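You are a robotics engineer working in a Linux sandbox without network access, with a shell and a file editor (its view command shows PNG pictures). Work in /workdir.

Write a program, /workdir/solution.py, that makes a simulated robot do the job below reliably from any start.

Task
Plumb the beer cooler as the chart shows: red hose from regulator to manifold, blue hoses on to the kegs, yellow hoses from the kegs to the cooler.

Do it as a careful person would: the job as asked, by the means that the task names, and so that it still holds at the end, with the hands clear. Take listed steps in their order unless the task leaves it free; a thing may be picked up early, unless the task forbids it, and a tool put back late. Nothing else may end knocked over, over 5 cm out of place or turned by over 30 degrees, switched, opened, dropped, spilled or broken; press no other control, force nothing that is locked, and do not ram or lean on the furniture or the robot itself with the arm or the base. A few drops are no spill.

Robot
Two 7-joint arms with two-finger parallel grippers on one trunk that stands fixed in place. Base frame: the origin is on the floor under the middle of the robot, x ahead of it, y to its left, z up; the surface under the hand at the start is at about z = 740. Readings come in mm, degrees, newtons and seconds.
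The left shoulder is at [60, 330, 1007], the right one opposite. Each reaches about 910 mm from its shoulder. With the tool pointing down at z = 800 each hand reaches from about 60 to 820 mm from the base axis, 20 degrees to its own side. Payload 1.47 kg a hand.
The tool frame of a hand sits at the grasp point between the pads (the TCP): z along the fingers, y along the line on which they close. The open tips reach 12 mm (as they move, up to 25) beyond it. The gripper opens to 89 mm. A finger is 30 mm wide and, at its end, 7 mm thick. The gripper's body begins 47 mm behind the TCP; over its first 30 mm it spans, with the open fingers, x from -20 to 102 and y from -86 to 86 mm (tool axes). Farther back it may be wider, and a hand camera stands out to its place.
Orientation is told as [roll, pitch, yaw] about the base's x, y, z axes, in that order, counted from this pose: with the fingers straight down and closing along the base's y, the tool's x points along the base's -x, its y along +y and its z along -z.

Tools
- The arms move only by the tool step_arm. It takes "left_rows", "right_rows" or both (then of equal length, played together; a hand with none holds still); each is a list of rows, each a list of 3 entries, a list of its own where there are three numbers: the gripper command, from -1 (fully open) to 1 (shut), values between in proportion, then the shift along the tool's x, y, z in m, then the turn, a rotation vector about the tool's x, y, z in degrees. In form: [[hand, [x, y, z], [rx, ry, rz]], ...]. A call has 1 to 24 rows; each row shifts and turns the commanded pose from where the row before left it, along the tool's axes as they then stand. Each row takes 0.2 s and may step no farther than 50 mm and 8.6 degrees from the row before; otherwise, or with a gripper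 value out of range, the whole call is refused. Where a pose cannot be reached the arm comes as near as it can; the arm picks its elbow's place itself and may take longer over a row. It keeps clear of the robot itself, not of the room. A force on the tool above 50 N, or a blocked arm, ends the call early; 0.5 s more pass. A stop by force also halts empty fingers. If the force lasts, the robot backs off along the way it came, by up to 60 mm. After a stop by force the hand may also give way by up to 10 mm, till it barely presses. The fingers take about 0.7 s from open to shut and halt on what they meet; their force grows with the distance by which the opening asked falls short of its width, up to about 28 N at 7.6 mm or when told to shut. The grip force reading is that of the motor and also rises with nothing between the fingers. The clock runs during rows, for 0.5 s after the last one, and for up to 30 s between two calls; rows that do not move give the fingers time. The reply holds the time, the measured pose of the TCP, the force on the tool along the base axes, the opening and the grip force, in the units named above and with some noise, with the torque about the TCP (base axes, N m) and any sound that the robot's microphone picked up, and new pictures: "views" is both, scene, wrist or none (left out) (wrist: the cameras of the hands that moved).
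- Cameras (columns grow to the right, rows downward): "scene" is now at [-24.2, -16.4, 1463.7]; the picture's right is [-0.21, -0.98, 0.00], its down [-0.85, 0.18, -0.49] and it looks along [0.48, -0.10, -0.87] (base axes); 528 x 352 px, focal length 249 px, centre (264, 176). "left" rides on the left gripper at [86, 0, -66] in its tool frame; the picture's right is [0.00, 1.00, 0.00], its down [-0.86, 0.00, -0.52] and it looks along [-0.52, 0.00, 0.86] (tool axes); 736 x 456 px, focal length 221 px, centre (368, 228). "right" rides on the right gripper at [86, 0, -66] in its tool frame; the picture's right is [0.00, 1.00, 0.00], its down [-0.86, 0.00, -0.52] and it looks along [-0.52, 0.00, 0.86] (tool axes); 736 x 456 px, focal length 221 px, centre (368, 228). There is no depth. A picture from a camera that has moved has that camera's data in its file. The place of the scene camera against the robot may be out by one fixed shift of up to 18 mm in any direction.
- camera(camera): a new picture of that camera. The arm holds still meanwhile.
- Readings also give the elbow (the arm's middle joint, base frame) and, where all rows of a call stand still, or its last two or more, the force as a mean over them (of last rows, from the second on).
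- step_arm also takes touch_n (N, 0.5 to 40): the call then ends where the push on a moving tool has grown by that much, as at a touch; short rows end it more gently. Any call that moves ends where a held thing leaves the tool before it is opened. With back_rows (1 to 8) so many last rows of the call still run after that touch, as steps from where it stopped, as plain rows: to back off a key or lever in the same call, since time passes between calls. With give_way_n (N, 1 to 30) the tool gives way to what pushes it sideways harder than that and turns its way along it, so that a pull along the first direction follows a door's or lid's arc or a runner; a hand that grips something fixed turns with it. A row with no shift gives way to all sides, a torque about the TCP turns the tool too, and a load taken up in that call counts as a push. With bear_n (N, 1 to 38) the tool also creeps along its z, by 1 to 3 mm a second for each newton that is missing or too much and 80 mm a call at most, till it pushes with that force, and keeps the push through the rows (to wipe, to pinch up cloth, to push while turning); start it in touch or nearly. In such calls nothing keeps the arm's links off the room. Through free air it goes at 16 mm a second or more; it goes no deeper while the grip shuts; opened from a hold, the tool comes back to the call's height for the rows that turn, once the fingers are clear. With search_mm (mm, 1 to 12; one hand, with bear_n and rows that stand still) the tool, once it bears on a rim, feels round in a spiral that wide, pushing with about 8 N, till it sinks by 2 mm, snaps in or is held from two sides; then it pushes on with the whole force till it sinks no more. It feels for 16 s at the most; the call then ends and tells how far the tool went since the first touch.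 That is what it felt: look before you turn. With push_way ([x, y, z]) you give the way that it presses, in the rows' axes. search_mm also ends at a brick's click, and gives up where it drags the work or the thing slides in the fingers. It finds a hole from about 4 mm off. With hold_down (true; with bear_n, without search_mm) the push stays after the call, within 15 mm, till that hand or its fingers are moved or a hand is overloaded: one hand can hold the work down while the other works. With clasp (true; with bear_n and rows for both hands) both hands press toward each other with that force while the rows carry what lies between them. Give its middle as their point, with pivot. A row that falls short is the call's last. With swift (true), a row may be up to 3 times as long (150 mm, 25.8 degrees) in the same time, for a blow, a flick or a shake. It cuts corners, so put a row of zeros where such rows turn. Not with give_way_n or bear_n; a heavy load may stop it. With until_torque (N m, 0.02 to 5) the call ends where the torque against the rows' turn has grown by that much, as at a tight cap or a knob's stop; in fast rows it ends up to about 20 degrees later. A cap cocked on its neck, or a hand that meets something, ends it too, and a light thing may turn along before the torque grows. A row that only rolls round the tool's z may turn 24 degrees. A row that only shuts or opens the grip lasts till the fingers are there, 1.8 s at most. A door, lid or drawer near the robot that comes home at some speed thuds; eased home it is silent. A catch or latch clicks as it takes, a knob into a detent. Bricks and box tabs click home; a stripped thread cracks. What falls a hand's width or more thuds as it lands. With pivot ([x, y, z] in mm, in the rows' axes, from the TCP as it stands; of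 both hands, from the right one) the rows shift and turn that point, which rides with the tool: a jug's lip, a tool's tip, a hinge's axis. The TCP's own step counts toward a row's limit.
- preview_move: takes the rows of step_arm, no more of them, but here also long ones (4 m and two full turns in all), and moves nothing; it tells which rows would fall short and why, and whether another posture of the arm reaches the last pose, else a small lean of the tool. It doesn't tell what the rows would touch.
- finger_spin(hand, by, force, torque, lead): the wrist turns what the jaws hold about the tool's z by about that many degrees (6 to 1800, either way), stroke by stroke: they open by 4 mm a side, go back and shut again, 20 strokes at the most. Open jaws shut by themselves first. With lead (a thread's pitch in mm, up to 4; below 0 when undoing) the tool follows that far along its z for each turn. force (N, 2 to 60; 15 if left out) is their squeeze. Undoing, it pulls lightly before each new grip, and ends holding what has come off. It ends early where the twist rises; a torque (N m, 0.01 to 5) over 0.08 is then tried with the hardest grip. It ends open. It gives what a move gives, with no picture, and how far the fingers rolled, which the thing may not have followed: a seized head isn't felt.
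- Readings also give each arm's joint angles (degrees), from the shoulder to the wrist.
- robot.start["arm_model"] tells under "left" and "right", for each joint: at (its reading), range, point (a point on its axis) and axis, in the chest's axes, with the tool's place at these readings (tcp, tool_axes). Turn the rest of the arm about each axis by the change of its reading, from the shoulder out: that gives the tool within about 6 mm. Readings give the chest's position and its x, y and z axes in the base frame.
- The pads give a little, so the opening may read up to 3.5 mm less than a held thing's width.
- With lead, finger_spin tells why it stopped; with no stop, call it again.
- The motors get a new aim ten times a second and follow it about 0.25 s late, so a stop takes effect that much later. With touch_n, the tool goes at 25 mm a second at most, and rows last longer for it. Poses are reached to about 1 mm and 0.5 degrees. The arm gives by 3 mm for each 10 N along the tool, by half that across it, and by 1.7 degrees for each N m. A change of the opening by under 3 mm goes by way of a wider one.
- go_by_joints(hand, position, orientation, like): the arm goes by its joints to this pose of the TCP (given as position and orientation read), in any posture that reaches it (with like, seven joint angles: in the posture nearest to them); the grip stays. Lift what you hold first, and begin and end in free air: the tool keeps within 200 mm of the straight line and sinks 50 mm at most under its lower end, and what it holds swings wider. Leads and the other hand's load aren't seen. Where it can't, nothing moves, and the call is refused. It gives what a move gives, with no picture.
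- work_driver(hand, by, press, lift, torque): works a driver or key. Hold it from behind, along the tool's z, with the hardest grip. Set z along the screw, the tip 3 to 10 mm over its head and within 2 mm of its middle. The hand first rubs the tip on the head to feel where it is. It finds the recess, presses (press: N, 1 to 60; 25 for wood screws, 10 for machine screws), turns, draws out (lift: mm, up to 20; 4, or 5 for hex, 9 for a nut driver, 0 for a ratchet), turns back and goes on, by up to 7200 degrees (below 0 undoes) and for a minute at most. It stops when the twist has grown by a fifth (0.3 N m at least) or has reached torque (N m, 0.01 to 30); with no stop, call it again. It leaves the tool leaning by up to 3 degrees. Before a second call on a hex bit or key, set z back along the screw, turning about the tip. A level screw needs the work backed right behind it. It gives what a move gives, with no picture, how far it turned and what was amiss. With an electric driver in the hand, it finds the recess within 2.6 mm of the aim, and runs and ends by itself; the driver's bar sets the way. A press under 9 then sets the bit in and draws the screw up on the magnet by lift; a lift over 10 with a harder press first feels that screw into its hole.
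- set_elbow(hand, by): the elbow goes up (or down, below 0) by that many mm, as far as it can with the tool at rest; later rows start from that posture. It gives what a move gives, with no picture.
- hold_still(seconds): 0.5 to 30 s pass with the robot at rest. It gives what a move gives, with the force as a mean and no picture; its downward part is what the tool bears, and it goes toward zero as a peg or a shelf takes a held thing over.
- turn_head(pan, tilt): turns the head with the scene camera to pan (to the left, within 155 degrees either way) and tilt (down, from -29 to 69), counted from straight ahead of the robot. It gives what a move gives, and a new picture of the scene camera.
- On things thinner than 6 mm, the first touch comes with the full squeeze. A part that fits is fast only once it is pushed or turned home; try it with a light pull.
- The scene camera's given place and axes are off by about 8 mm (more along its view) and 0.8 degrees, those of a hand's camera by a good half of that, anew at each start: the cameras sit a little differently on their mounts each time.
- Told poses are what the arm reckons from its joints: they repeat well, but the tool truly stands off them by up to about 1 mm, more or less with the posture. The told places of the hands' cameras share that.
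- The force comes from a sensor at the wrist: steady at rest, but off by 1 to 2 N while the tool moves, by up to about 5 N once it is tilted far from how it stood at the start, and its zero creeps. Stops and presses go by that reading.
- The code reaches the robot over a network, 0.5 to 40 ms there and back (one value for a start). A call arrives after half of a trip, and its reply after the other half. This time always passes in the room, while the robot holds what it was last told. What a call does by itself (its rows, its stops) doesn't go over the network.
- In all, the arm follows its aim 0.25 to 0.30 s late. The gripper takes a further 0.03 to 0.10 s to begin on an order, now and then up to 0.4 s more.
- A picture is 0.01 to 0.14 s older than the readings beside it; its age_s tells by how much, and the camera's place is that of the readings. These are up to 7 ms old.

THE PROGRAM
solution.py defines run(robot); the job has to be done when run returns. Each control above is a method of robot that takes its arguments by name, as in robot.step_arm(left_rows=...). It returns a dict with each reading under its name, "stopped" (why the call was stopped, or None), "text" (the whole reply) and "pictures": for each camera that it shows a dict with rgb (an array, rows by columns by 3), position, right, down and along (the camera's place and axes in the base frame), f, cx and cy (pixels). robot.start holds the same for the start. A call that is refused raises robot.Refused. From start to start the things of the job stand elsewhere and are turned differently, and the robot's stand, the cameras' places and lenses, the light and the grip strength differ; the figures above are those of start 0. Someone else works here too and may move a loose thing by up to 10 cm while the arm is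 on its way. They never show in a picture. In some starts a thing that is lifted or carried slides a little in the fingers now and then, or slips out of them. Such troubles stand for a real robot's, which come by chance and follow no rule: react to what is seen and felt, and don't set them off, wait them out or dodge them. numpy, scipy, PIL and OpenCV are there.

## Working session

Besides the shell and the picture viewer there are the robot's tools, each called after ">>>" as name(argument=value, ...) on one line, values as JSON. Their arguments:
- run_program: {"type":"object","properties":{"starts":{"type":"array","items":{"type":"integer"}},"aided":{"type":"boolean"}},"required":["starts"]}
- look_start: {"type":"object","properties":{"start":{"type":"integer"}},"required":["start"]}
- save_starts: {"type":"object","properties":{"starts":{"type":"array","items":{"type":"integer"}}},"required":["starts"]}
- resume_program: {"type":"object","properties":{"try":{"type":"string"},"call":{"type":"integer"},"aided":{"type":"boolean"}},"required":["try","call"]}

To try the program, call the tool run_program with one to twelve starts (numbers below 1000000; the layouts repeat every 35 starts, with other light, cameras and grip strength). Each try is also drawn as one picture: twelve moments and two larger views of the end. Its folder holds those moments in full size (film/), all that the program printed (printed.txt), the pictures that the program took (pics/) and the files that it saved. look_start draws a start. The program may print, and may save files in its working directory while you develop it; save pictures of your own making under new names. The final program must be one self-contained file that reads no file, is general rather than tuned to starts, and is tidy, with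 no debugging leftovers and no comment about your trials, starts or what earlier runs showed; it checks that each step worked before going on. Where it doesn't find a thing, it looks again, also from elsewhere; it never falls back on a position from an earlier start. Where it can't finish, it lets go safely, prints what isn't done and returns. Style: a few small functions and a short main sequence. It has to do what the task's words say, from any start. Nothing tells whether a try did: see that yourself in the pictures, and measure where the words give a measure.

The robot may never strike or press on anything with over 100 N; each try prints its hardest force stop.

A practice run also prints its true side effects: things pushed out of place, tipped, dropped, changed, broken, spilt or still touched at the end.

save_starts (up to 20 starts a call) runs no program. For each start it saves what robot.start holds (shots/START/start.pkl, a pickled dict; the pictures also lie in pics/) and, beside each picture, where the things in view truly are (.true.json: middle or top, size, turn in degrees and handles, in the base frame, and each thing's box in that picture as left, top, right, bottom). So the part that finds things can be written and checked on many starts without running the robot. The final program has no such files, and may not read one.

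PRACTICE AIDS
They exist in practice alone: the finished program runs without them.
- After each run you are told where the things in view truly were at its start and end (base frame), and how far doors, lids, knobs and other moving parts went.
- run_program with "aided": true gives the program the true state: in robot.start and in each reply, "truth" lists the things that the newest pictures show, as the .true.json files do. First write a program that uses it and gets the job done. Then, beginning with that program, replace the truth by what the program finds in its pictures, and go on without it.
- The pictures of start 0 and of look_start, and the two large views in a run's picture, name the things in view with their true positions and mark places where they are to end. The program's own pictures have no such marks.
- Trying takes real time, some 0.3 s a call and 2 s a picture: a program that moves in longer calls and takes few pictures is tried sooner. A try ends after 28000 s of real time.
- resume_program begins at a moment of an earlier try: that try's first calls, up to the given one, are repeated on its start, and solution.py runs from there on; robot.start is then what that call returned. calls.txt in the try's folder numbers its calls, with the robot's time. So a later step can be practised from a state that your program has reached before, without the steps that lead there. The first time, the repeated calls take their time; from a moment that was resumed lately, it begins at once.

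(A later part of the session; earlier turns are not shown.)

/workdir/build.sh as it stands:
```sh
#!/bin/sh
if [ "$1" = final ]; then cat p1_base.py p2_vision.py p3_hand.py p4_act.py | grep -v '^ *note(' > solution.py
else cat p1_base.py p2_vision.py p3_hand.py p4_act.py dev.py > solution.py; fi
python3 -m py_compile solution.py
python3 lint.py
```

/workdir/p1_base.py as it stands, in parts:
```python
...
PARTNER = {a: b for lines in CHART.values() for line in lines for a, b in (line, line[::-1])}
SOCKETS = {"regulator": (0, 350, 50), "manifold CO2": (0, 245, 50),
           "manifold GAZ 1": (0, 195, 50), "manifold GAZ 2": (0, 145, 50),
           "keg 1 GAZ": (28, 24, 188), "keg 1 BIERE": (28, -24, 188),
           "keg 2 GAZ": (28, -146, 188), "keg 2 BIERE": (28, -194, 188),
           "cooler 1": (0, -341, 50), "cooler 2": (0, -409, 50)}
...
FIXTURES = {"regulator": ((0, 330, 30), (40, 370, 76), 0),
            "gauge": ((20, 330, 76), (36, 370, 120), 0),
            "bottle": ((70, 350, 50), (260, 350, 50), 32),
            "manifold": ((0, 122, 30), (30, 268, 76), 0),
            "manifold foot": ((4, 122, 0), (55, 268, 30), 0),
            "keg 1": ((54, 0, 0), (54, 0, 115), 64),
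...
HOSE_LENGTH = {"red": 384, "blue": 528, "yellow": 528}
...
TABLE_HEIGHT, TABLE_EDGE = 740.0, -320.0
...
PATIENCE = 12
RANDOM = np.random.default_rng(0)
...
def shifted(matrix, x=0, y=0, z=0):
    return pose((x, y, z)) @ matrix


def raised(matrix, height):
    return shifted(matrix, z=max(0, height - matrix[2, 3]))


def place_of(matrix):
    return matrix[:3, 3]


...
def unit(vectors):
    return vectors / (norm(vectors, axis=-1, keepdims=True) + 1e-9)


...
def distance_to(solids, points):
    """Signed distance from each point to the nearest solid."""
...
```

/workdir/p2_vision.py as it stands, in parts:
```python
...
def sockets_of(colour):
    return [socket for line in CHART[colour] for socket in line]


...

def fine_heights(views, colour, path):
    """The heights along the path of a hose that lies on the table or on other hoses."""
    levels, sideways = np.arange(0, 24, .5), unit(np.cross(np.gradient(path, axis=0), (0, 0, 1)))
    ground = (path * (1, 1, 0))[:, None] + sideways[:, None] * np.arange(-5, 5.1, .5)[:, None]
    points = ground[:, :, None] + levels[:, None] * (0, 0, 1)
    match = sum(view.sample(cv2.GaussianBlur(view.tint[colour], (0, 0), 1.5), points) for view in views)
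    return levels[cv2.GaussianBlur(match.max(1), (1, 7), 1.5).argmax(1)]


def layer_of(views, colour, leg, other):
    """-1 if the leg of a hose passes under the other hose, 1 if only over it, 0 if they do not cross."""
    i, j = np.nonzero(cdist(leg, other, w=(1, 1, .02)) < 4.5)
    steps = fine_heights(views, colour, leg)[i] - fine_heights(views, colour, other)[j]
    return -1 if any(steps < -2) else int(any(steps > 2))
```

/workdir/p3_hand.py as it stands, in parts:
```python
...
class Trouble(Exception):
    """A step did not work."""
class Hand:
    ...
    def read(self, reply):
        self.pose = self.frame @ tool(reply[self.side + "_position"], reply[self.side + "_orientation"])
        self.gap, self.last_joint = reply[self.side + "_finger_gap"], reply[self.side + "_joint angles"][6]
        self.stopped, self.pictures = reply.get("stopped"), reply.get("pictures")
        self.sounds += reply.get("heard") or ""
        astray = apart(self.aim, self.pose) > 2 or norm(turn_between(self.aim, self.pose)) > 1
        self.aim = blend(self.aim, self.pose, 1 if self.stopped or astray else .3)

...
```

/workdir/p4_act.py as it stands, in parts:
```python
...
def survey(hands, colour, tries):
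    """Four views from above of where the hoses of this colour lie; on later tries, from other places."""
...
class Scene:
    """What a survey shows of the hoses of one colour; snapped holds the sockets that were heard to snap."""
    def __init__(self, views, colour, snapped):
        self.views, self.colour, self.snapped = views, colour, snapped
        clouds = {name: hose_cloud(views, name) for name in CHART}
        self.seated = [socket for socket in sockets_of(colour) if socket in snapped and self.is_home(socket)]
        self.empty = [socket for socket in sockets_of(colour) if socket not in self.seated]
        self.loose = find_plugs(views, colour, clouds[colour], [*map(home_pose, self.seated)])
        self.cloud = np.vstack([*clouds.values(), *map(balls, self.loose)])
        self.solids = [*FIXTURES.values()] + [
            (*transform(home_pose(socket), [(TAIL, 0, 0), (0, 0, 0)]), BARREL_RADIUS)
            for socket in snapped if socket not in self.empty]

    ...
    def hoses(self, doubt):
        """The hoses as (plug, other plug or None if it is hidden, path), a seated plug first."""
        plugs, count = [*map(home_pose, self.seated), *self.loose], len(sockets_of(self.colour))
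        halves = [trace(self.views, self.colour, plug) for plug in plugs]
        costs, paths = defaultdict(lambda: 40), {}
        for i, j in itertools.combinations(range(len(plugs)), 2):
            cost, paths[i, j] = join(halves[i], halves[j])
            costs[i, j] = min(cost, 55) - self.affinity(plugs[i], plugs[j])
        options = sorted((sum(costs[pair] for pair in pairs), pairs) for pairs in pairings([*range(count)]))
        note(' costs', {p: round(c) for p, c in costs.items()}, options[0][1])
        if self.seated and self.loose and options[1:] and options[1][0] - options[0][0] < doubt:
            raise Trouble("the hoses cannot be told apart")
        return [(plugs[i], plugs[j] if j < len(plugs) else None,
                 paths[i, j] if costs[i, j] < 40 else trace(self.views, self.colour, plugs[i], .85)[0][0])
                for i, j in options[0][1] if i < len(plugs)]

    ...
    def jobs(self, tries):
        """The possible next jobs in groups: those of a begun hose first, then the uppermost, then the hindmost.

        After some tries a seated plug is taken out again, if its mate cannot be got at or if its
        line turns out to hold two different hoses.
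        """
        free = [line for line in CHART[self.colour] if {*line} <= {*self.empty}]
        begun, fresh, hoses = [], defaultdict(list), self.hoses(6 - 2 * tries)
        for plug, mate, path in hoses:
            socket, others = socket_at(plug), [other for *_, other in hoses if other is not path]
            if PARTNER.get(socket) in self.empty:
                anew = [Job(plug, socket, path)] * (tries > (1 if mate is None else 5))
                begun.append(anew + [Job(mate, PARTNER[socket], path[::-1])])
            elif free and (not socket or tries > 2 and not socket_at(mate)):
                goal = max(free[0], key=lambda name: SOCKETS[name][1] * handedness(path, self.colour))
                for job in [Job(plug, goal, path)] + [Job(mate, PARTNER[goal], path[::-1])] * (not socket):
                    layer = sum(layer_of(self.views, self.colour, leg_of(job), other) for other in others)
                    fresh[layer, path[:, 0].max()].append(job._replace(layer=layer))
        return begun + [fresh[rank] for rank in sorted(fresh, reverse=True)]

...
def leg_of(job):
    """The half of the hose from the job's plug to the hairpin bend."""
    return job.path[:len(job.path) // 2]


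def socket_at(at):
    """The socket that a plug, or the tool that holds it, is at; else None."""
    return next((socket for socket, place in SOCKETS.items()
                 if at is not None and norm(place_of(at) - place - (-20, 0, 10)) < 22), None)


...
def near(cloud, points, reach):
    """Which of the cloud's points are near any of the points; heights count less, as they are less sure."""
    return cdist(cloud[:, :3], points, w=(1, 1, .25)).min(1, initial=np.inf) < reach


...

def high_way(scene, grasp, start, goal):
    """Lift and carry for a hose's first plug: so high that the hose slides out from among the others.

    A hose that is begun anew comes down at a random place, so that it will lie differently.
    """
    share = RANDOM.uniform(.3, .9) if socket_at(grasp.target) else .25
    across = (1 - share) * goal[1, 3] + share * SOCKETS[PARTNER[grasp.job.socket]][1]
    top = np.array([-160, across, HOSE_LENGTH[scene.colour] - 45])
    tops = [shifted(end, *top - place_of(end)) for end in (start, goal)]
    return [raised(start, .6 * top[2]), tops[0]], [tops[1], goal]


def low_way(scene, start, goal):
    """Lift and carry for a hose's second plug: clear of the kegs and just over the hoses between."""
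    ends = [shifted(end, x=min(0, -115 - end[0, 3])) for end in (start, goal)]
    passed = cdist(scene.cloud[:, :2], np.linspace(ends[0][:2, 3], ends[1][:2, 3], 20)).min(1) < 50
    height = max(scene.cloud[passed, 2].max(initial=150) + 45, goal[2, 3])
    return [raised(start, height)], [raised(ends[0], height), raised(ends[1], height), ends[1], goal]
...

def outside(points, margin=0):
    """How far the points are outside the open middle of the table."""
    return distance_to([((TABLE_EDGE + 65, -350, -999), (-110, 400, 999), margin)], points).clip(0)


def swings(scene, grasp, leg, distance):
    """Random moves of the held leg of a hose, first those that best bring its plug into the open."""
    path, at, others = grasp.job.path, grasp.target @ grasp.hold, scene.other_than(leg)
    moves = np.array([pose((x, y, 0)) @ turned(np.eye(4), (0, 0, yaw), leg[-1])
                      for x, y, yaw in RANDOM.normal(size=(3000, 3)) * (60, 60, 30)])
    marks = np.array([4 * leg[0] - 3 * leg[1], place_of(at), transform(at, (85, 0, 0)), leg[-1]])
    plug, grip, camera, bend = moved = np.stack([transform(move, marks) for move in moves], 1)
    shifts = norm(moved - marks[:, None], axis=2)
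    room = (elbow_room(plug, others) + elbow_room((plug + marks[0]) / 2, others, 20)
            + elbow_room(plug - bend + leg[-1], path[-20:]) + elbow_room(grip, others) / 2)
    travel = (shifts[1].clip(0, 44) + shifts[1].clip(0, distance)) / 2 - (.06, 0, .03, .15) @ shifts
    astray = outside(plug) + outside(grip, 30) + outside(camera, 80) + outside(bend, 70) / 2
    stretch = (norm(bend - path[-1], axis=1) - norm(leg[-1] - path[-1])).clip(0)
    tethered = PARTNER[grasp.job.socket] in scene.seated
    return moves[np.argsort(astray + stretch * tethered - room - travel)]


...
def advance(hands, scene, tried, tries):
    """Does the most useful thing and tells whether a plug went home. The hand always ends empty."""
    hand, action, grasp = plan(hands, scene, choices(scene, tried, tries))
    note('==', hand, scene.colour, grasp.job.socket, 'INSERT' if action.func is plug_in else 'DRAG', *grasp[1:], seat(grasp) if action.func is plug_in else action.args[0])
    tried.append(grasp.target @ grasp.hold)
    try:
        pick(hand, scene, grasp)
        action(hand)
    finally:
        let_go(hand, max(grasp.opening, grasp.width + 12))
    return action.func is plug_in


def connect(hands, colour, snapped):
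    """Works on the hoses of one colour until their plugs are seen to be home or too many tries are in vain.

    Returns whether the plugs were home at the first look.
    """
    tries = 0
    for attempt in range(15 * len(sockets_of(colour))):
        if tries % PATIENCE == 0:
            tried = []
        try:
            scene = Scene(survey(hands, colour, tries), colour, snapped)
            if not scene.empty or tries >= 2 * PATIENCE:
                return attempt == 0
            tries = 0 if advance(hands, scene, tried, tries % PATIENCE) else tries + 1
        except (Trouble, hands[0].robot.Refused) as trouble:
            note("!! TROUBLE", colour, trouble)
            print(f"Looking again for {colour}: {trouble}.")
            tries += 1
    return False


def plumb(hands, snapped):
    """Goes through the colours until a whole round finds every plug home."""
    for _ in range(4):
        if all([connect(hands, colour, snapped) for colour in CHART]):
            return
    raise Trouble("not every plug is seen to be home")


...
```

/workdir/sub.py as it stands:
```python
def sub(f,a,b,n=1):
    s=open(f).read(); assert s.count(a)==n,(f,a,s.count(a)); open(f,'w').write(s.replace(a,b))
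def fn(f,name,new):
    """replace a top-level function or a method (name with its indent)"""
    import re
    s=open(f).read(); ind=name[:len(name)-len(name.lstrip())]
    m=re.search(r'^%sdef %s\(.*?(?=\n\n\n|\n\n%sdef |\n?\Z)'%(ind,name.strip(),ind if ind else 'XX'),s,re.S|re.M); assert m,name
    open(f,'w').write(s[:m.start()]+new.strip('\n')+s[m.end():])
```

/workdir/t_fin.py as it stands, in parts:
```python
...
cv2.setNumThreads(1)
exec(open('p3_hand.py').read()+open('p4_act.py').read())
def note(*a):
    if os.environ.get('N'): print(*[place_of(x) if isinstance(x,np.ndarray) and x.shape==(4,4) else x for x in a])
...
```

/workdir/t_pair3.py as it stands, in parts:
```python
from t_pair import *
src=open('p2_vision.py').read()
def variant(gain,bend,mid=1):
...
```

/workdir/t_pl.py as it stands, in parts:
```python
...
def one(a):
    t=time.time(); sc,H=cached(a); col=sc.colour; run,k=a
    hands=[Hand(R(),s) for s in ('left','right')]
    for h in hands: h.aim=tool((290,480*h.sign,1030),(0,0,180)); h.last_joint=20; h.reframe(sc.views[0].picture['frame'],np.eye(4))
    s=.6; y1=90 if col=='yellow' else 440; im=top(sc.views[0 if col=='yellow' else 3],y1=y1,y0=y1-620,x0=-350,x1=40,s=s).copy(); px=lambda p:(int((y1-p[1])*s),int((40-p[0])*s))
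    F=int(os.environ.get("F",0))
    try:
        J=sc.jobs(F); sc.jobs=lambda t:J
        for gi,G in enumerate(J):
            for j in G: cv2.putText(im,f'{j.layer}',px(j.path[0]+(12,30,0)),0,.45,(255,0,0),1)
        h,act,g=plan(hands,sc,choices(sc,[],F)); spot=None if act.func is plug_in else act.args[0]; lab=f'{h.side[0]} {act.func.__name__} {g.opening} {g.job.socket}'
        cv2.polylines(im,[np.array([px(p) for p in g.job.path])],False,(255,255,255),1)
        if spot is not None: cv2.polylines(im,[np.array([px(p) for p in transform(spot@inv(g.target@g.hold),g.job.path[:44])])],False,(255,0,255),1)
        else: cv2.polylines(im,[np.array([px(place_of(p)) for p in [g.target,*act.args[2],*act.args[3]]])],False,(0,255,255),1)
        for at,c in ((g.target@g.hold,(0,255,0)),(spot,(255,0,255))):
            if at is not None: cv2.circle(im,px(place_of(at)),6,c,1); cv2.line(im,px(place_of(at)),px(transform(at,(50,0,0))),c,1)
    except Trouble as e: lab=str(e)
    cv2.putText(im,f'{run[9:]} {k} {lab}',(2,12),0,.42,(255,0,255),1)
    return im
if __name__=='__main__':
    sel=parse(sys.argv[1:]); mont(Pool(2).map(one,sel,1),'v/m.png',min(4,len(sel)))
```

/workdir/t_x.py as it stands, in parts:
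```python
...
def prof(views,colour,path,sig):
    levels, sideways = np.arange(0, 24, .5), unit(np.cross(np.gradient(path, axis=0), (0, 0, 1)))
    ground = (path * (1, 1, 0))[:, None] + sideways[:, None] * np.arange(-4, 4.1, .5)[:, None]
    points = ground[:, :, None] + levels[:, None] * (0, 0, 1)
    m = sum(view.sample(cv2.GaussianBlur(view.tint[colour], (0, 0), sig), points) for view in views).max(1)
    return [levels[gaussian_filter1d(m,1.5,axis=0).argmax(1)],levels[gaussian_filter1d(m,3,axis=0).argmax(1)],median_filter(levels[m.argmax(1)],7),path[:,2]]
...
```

```bash
cd /workdir && python3 - <<'E'
from sub import *
f='p2_vision.py'
sub(f,'np.arange(-5, 5.1, .5)[:, None]','np.arange(-4, 4.1, .5)[:, None]')
sub(f,'(0, 0), 1.5), points)','(0, 0), 1.2), points)')
sub(f,'(1, 7), 1.5)','(1, 17), 3)')
sub(f,'''    steps = fine_heights(views, colour, leg)[i] - fine_heights(views, colour, other)[j]
''','''    across = abs(np.cross(headings(leg)[i], headings(other)[j])[:, 2]) > .3
    steps = (fine_heights(views, colour, leg)[i] - fine_heights(views, colour, other)[j])[across]
''')
sub(f,'unit(np.cross(np.gradient(path, axis=0), (0, 0, 1)))','np.cross(headings(path), (0, 0, 1))')
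sub(f,'''def fine_heights(''','''def tangents(path):
    return unit(np.gradient(path, axis=0) * (1, 1, 0))


def fine_heights(''')
s=open(f).read().replace('headings(leg)','tangents(leg)').replace('headings(other)','tangents(other)').replace('headings(path)','tangents(path)'); open(f,'w').write(s)
f='p4_act.py'
fn(f,'high_way','''
def high_way(scene, grasp, start, goal):
    """Lift and carry for a hose's first plug: so high that the hose slides out from among the others.

    A leg on top of a pile is peeled back over its bend, so that the hose does not hook the one below.
    A hose that is begun anew is lifted to a random place, so that it will lie differently.
    """
    top = np.array([-160, .25, HOSE_LENGTH[scene.colour] - 45 + 20 * (grasp.job.layer > 0)])
    if socket_at(grasp.target):
        top += RANDOM.uniform((-70, 0, 0), (0, .65, 80))
    top[1] = np.interp(top[1], (0, 1), (goal[1, 3], SOCKETS[PARTNER[grasp.job.socket]][1]))
    tops = [shifted(end, *top - place_of(end)) for end in (start, goal)]
    if grasp.job.layer > 0:
        over_bend = leg_of(grasp.job)[-1].clip((-210, -450, top[2]), (-120, 420, top[2]))
        return [raised(start, 120), shifted(start, *over_bend - place_of(start))], [*tops, goal]
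    return [raised(start, .6 * top[2]), tops[0]], [tops[1], goal]
''')
fn(f,'outside','''
def outside(points, margin=0):
    """How far the points are outside the open middle of the table, which has most to spare on its right."""
    middle = (TABLE_EDGE + 65, -350 - 1.5 * margin, -999), (-110, 400, 999), margin
    return distance_to([middle], points).clip(0)
''')
sub(f,'''    tethered = PARTNER[grasp.job.socket] in scene.seated
    return moves[np.argsort(astray + stretch * tethered - room - travel)]
''','''    upset = (marks[:, None, 0] - moved[..., 0]).clip(0)[[0, -1]].T @ (.3, .6)
    tethered, piled = PARTNER[grasp.job.socket] in scene.seated, grasp.job.layer != 0
    return moves[np.argsort(astray + stretch * tethered + upset * piled - room - travel)]
''')
E
time OMP_NUM_THREADS=1 python3 t_pl.py $(cat woven.txt)
```

```text
real	0m28.298s
user	0m47.917s
sys	0m3.590s
```

View /workdir/v/m.png

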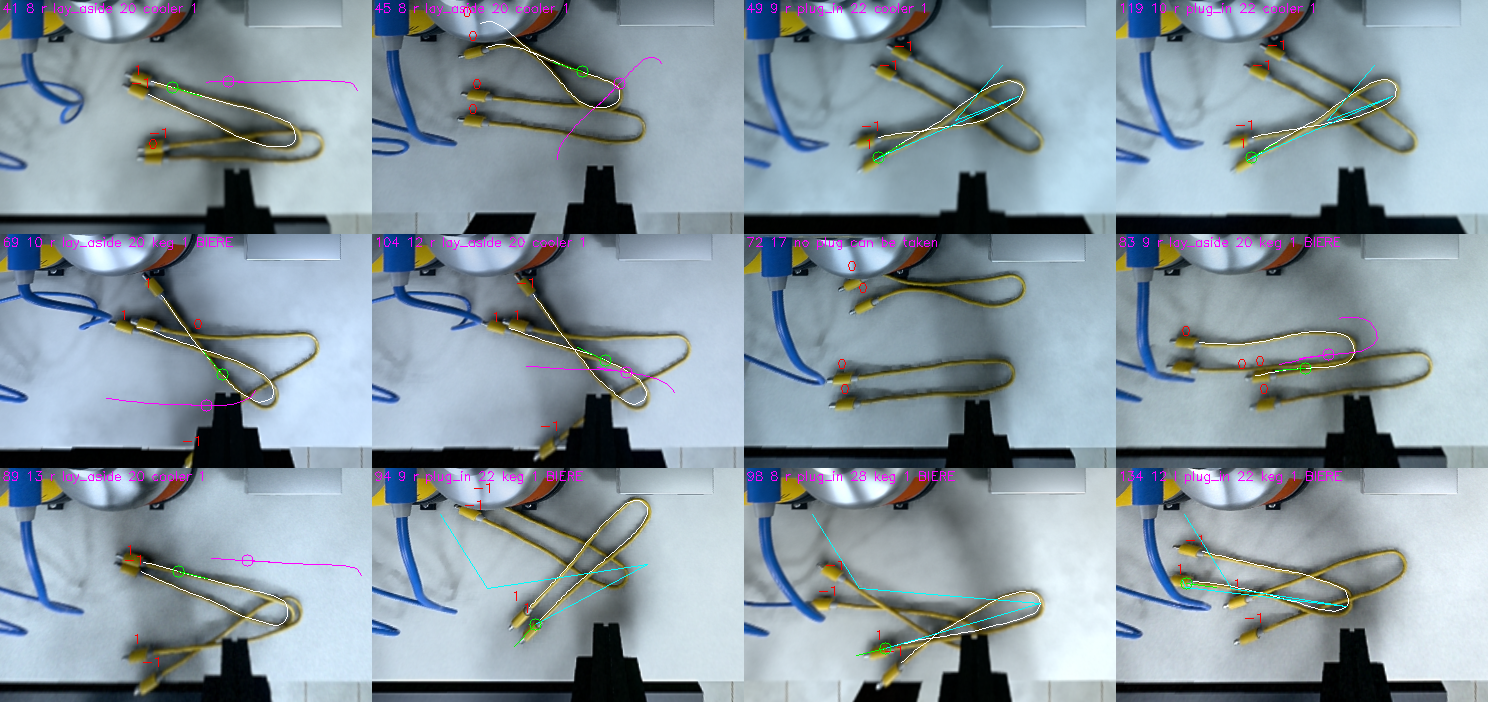

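```bash
cd /workdir && python3 - <<'E'
from sub import *
f='p4_act.py'
sub(f,'''    upset = (marks[:, None, 0] - moved[..., 0]).clip(0)[[0, -1]].T @ (.3, .6)
''','''    upset = (.5, 0, 0, .5) @ (marks[:, :1] - moved[..., 0]).clip(0) + (shifts[[0, -1]].max(0) - 70).clip(0) / 2
''')
sub(f,'plugs[i], .85)','plugs[i], .95)')
E
time OMP_NUM_THREADS=1 python3 t_pl.py 020_41:8 020_69:10 024_104:12 021_89:13 020_36:3,8 020_56:5 021_72:7 021_75:8 021_81:4 021_86:3 021_94:3
```

```text
real	1m50.704s
user	3m25.090s
sys	0m5.153s
```

View /workdir/v/m.png

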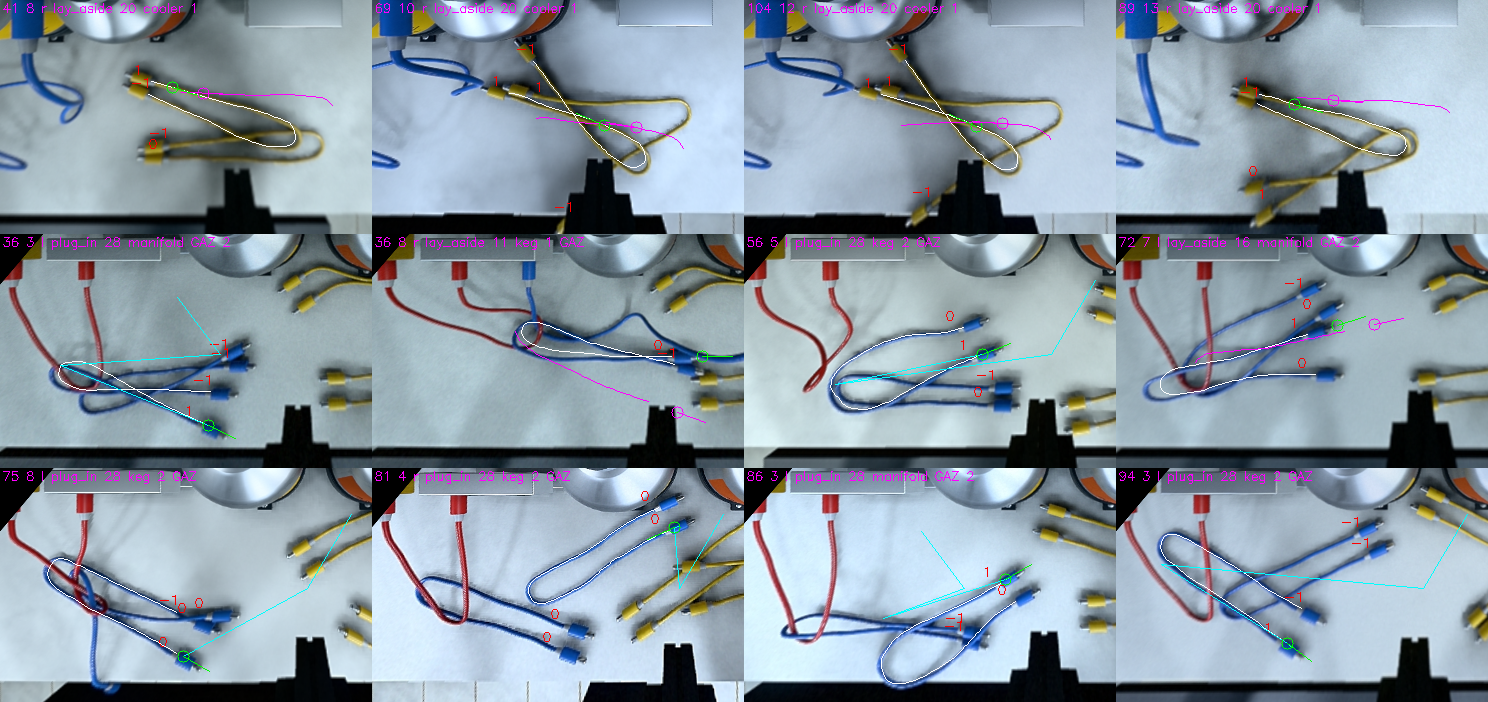

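```bash
cd /workdir && python3 - <<'E'
from sub import *
f='p4_act.py'
sub(f,'''        self.solids = [*FIXTURES.values()] + [''','''        self.foreign = np.vstack([cloud for name, cloud in clouds.items() if name != colour])
        self.solids = [*FIXTURES.values()] + [''')
fn(f,'high_way','''
def summit(scene, grasp, goal):
    """Where a hose hangs free from its first plug. If it is begun anew, a random place, to make it lie otherwise."""
    x, share, z = RANDOM.uniform((-230, .3, -45), (-160, .9, 35)) if socket_at(grasp.target) else (-160, .25, -45)
    y = (1 - share) * goal[1, 3] + share * SOCKETS[PARTNER[grasp.job.socket]][1]
    return np.array([x, y, HOSE_LENGTH[scene.colour] + z])


def high_way(scene, grasp, start, goal):
    """Lift and carry for a hose's first plug: so high that the hose slides out from among the others.

    The top leg of a pile is peeled back over its bend, if that is free, so as not to hook the hose below.
    """
    top, bend = summit(scene, grasp, goal), leg_of(grasp.job)[-1]
    if grasp.job.layer < 1 or near(scene.foreign, [bend], 70).sum() > 10:
        return [raised(start, .6 * top[2]), placed(start, top)], [placed(goal, top), goal]
    top[2] += 20
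    over_bend = bend.clip((-210, -450, top[2]), (-120, 420, top[2]))
    return [raised(start, 120), placed(start, over_bend)], [placed(start, top), placed(goal, top), goal]
''')
sub('p1_base.py','''def raised(matrix, height):''','''def placed(matrix, place):
    return shifted(matrix, *place - place_of(matrix))


def raised(matrix, height):''')
fn(f,'connect','''
def connect(hands, colour, snapped):
    """Works on the hoses of one colour until their plugs are seen to be home; tells if they were at once."""
    tries = 0
    for attempt in range(12 * len(sockets_of(colour))):
        if tries % PATIENCE == 0:
            tried = []
        try:
            scene = Scene(survey(hands, colour, tries), colour, snapped)
            if not scene.empty:
                return attempt == 0
            tries = 0 if advance(hands, scene, tried, tries % PATIENCE) else tries + 1
        except (Trouble, hands[0].robot.Refused) as trouble:
            note("!! TROUBLE", colour, trouble)
            print(f"Looking again for {colour}: {trouble}.")
            tries += 1
    raise Trouble(f"not every {colour} plug could be brought home")
''')
sub(f,'raise Trouble("not every plug is seen to be home")','raise Trouble("the plugs do not all stay home")')
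sub(f,"'INSERT' if action.func is plug_in else 'DRAG', *grasp[1:],","'INSERT' if action.func is plug_in else 'DRAG', *grasp[1:], 'layer', grasp.job.layer,")
E
./build.sh && OMP_NUM_THREADS=1 python3 t_pl.py 024_119:10 020_36:3 021_86:3 021_94:3; sed -n 1,60p lint.py | head -30; grep -n -B1 -A3 '^30[0-9] \|^29[0-9] ' runs/024_start119/calls.txt | tr '\n' ';' | cut -c1-700
```

```text
import dis,builtins,types,re
src=''.join(open(f'/workdir/{f}.py').read() for f in ('p1_base','p2_vision','p3_hand','p4_act'))
code=compile(src,'s','exec'); g={}; exec(code,g); used=set(); attrs=set(); stored=set()
def walk(c):
    for i in dis.get_instructions(c):
        if i.opname in('LOAD_GLOBAL','LOAD_NAME'):
            used.add(i.argval)
            if i.argval not in g and not hasattr(builtins,i.argval) and i.argval!='note': print('UNDEFINED',i.argval,c.co_name)
    for k in c.co_consts:
        if isinstance(k,types.CodeType): walk(k)
walk(code)
u=[n for n in g if n not in used and not n.startswith('__') and n!='run']
if u: print('unused',u)
289-289 726.0 s step_arm;290:290 726.7 s step_arm;291:291 729.2 s step_arm;292:292 730.1 s step_arm;293:293 731.9 s step_arm;294:294 732.8 s step_arm;295:295 737.4 s step_arm;296:296 739.1 s step_arm;297:297 740.0 s step_arm;298:298 749.9 s step_arm;299:299 754.0 s step_arm;300:300 755.1 s go_by_joints;301:301 758.1 s step_arm;302:302 758.8 s step_arm;303:303 760.6 s step_arm;304:304 761.4 s step_arm;305:305 763.7 s step_arm;306:306 764.5 s step_arm;307:307 766.4 s step_arm;308:308 767.2 s step_arm;309:309 799.4 s step_arm;310-310 800.2 s go_by_joints;311-311 800.2 s preview_move;312-312 805.0 s step_arm;multiprocessing.pool.RemoteTraceback: 
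"""
Traceback (most recent call last):
  File "/workdir/t_pl.py", line 13, in one
    h,act,g=plan(hands,sc,choices(sc,[],F)); spot=None if act.func is plug_in else act.args[0]; lab=f'{h.side[0]} {act.func.__name__} {g.opening} {g.job.socket}'
            ~~~~^^^^^^^^^^^^^^^^^^^^^^^^^^^
  File "<string>", line 474, in plan
  File "<string>", line 464, in choices
  File "<string>", line 394, in way_to_socket
  File "<string>", line 375, in high_way
AttributeError: 'Scene' object has no attribute 'foreign'
"""

The above exception was the direct cause of the following exception:

Traceback (most recent call last):
  File "/workdir/t_pl.py", line 23, in <module>
    sel=parse(sys.argv[1:]); mont(Pool(2).map(one,sel,1),'v/m.png',min(4,len(sel)))
                                  ~~~~~~~~~~~^^^^^^^^^^^
AttributeError: 'Scene' object has no attribute 'foreign'
```

View /workdir/v/m.png

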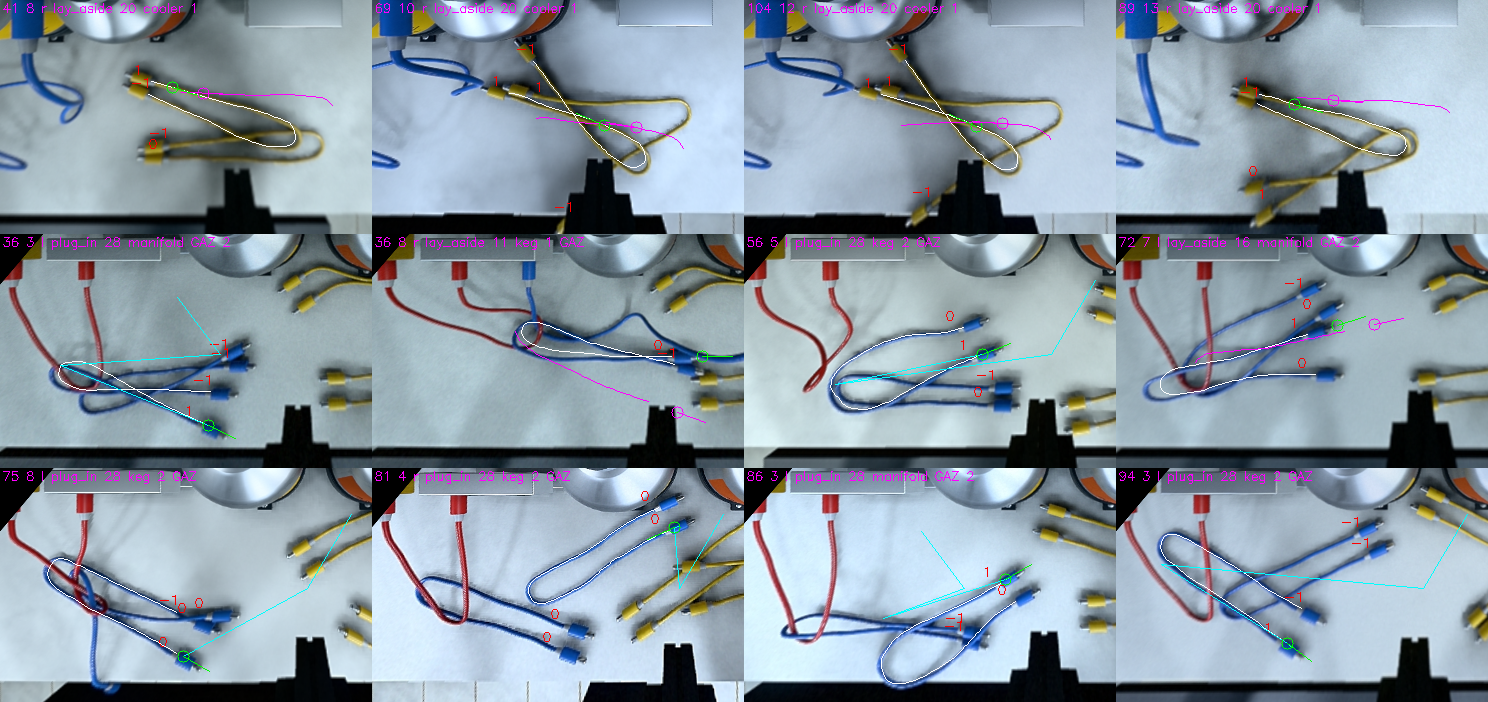

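```bash
cd /workdir && python3 - <<'E'
from sub import *
f='p4_act.py'
sub(f,'''            socket, others = socket_at(plug), [other for *_, other in hoses if other is not path]
''','''            socket, pile = socket_at(plug), [other for *_, other in hoses if other is not path and not self.seated]
''')
sub(f,'leg_of(job), other) for other in others)','leg_of(job), other) for other in pile)')
sub('t_pl.py',"    return im\n","    print(a,lab,*([place_of(act.args[2][-1])] if 'plug_in' in lab else []))\n    return im\n")
E
rm cache/*; ./build.sh && OMP_NUM_THREADS=1 python3 t_pl.py 024_119:10 020_36:3 021_86:3 021_94:3; F=3 OMP_NUM_THREADS=1 python3 t_pl.py 024_119:13 024_104:14;  F=0 OMP_NUM_THREADS=1 python3 t_pl.py 024_119:13 024_104:14
```

```text
('020_start36', 3) l plug_in 28 keg 2 GAZ [-160.    -73.25  483.  ]
('021_start94', 3) l plug_in 28 keg 2 GAZ [-160.    -73.25  483.  ]
('024_start119', 13) l plug_in 28 keg 1 BIERE [-226.11 -200.68  557.65]
('024_start104', 14) no plug can be taken
('024_start119', 13) l lay_aside 20 cooler 1
```

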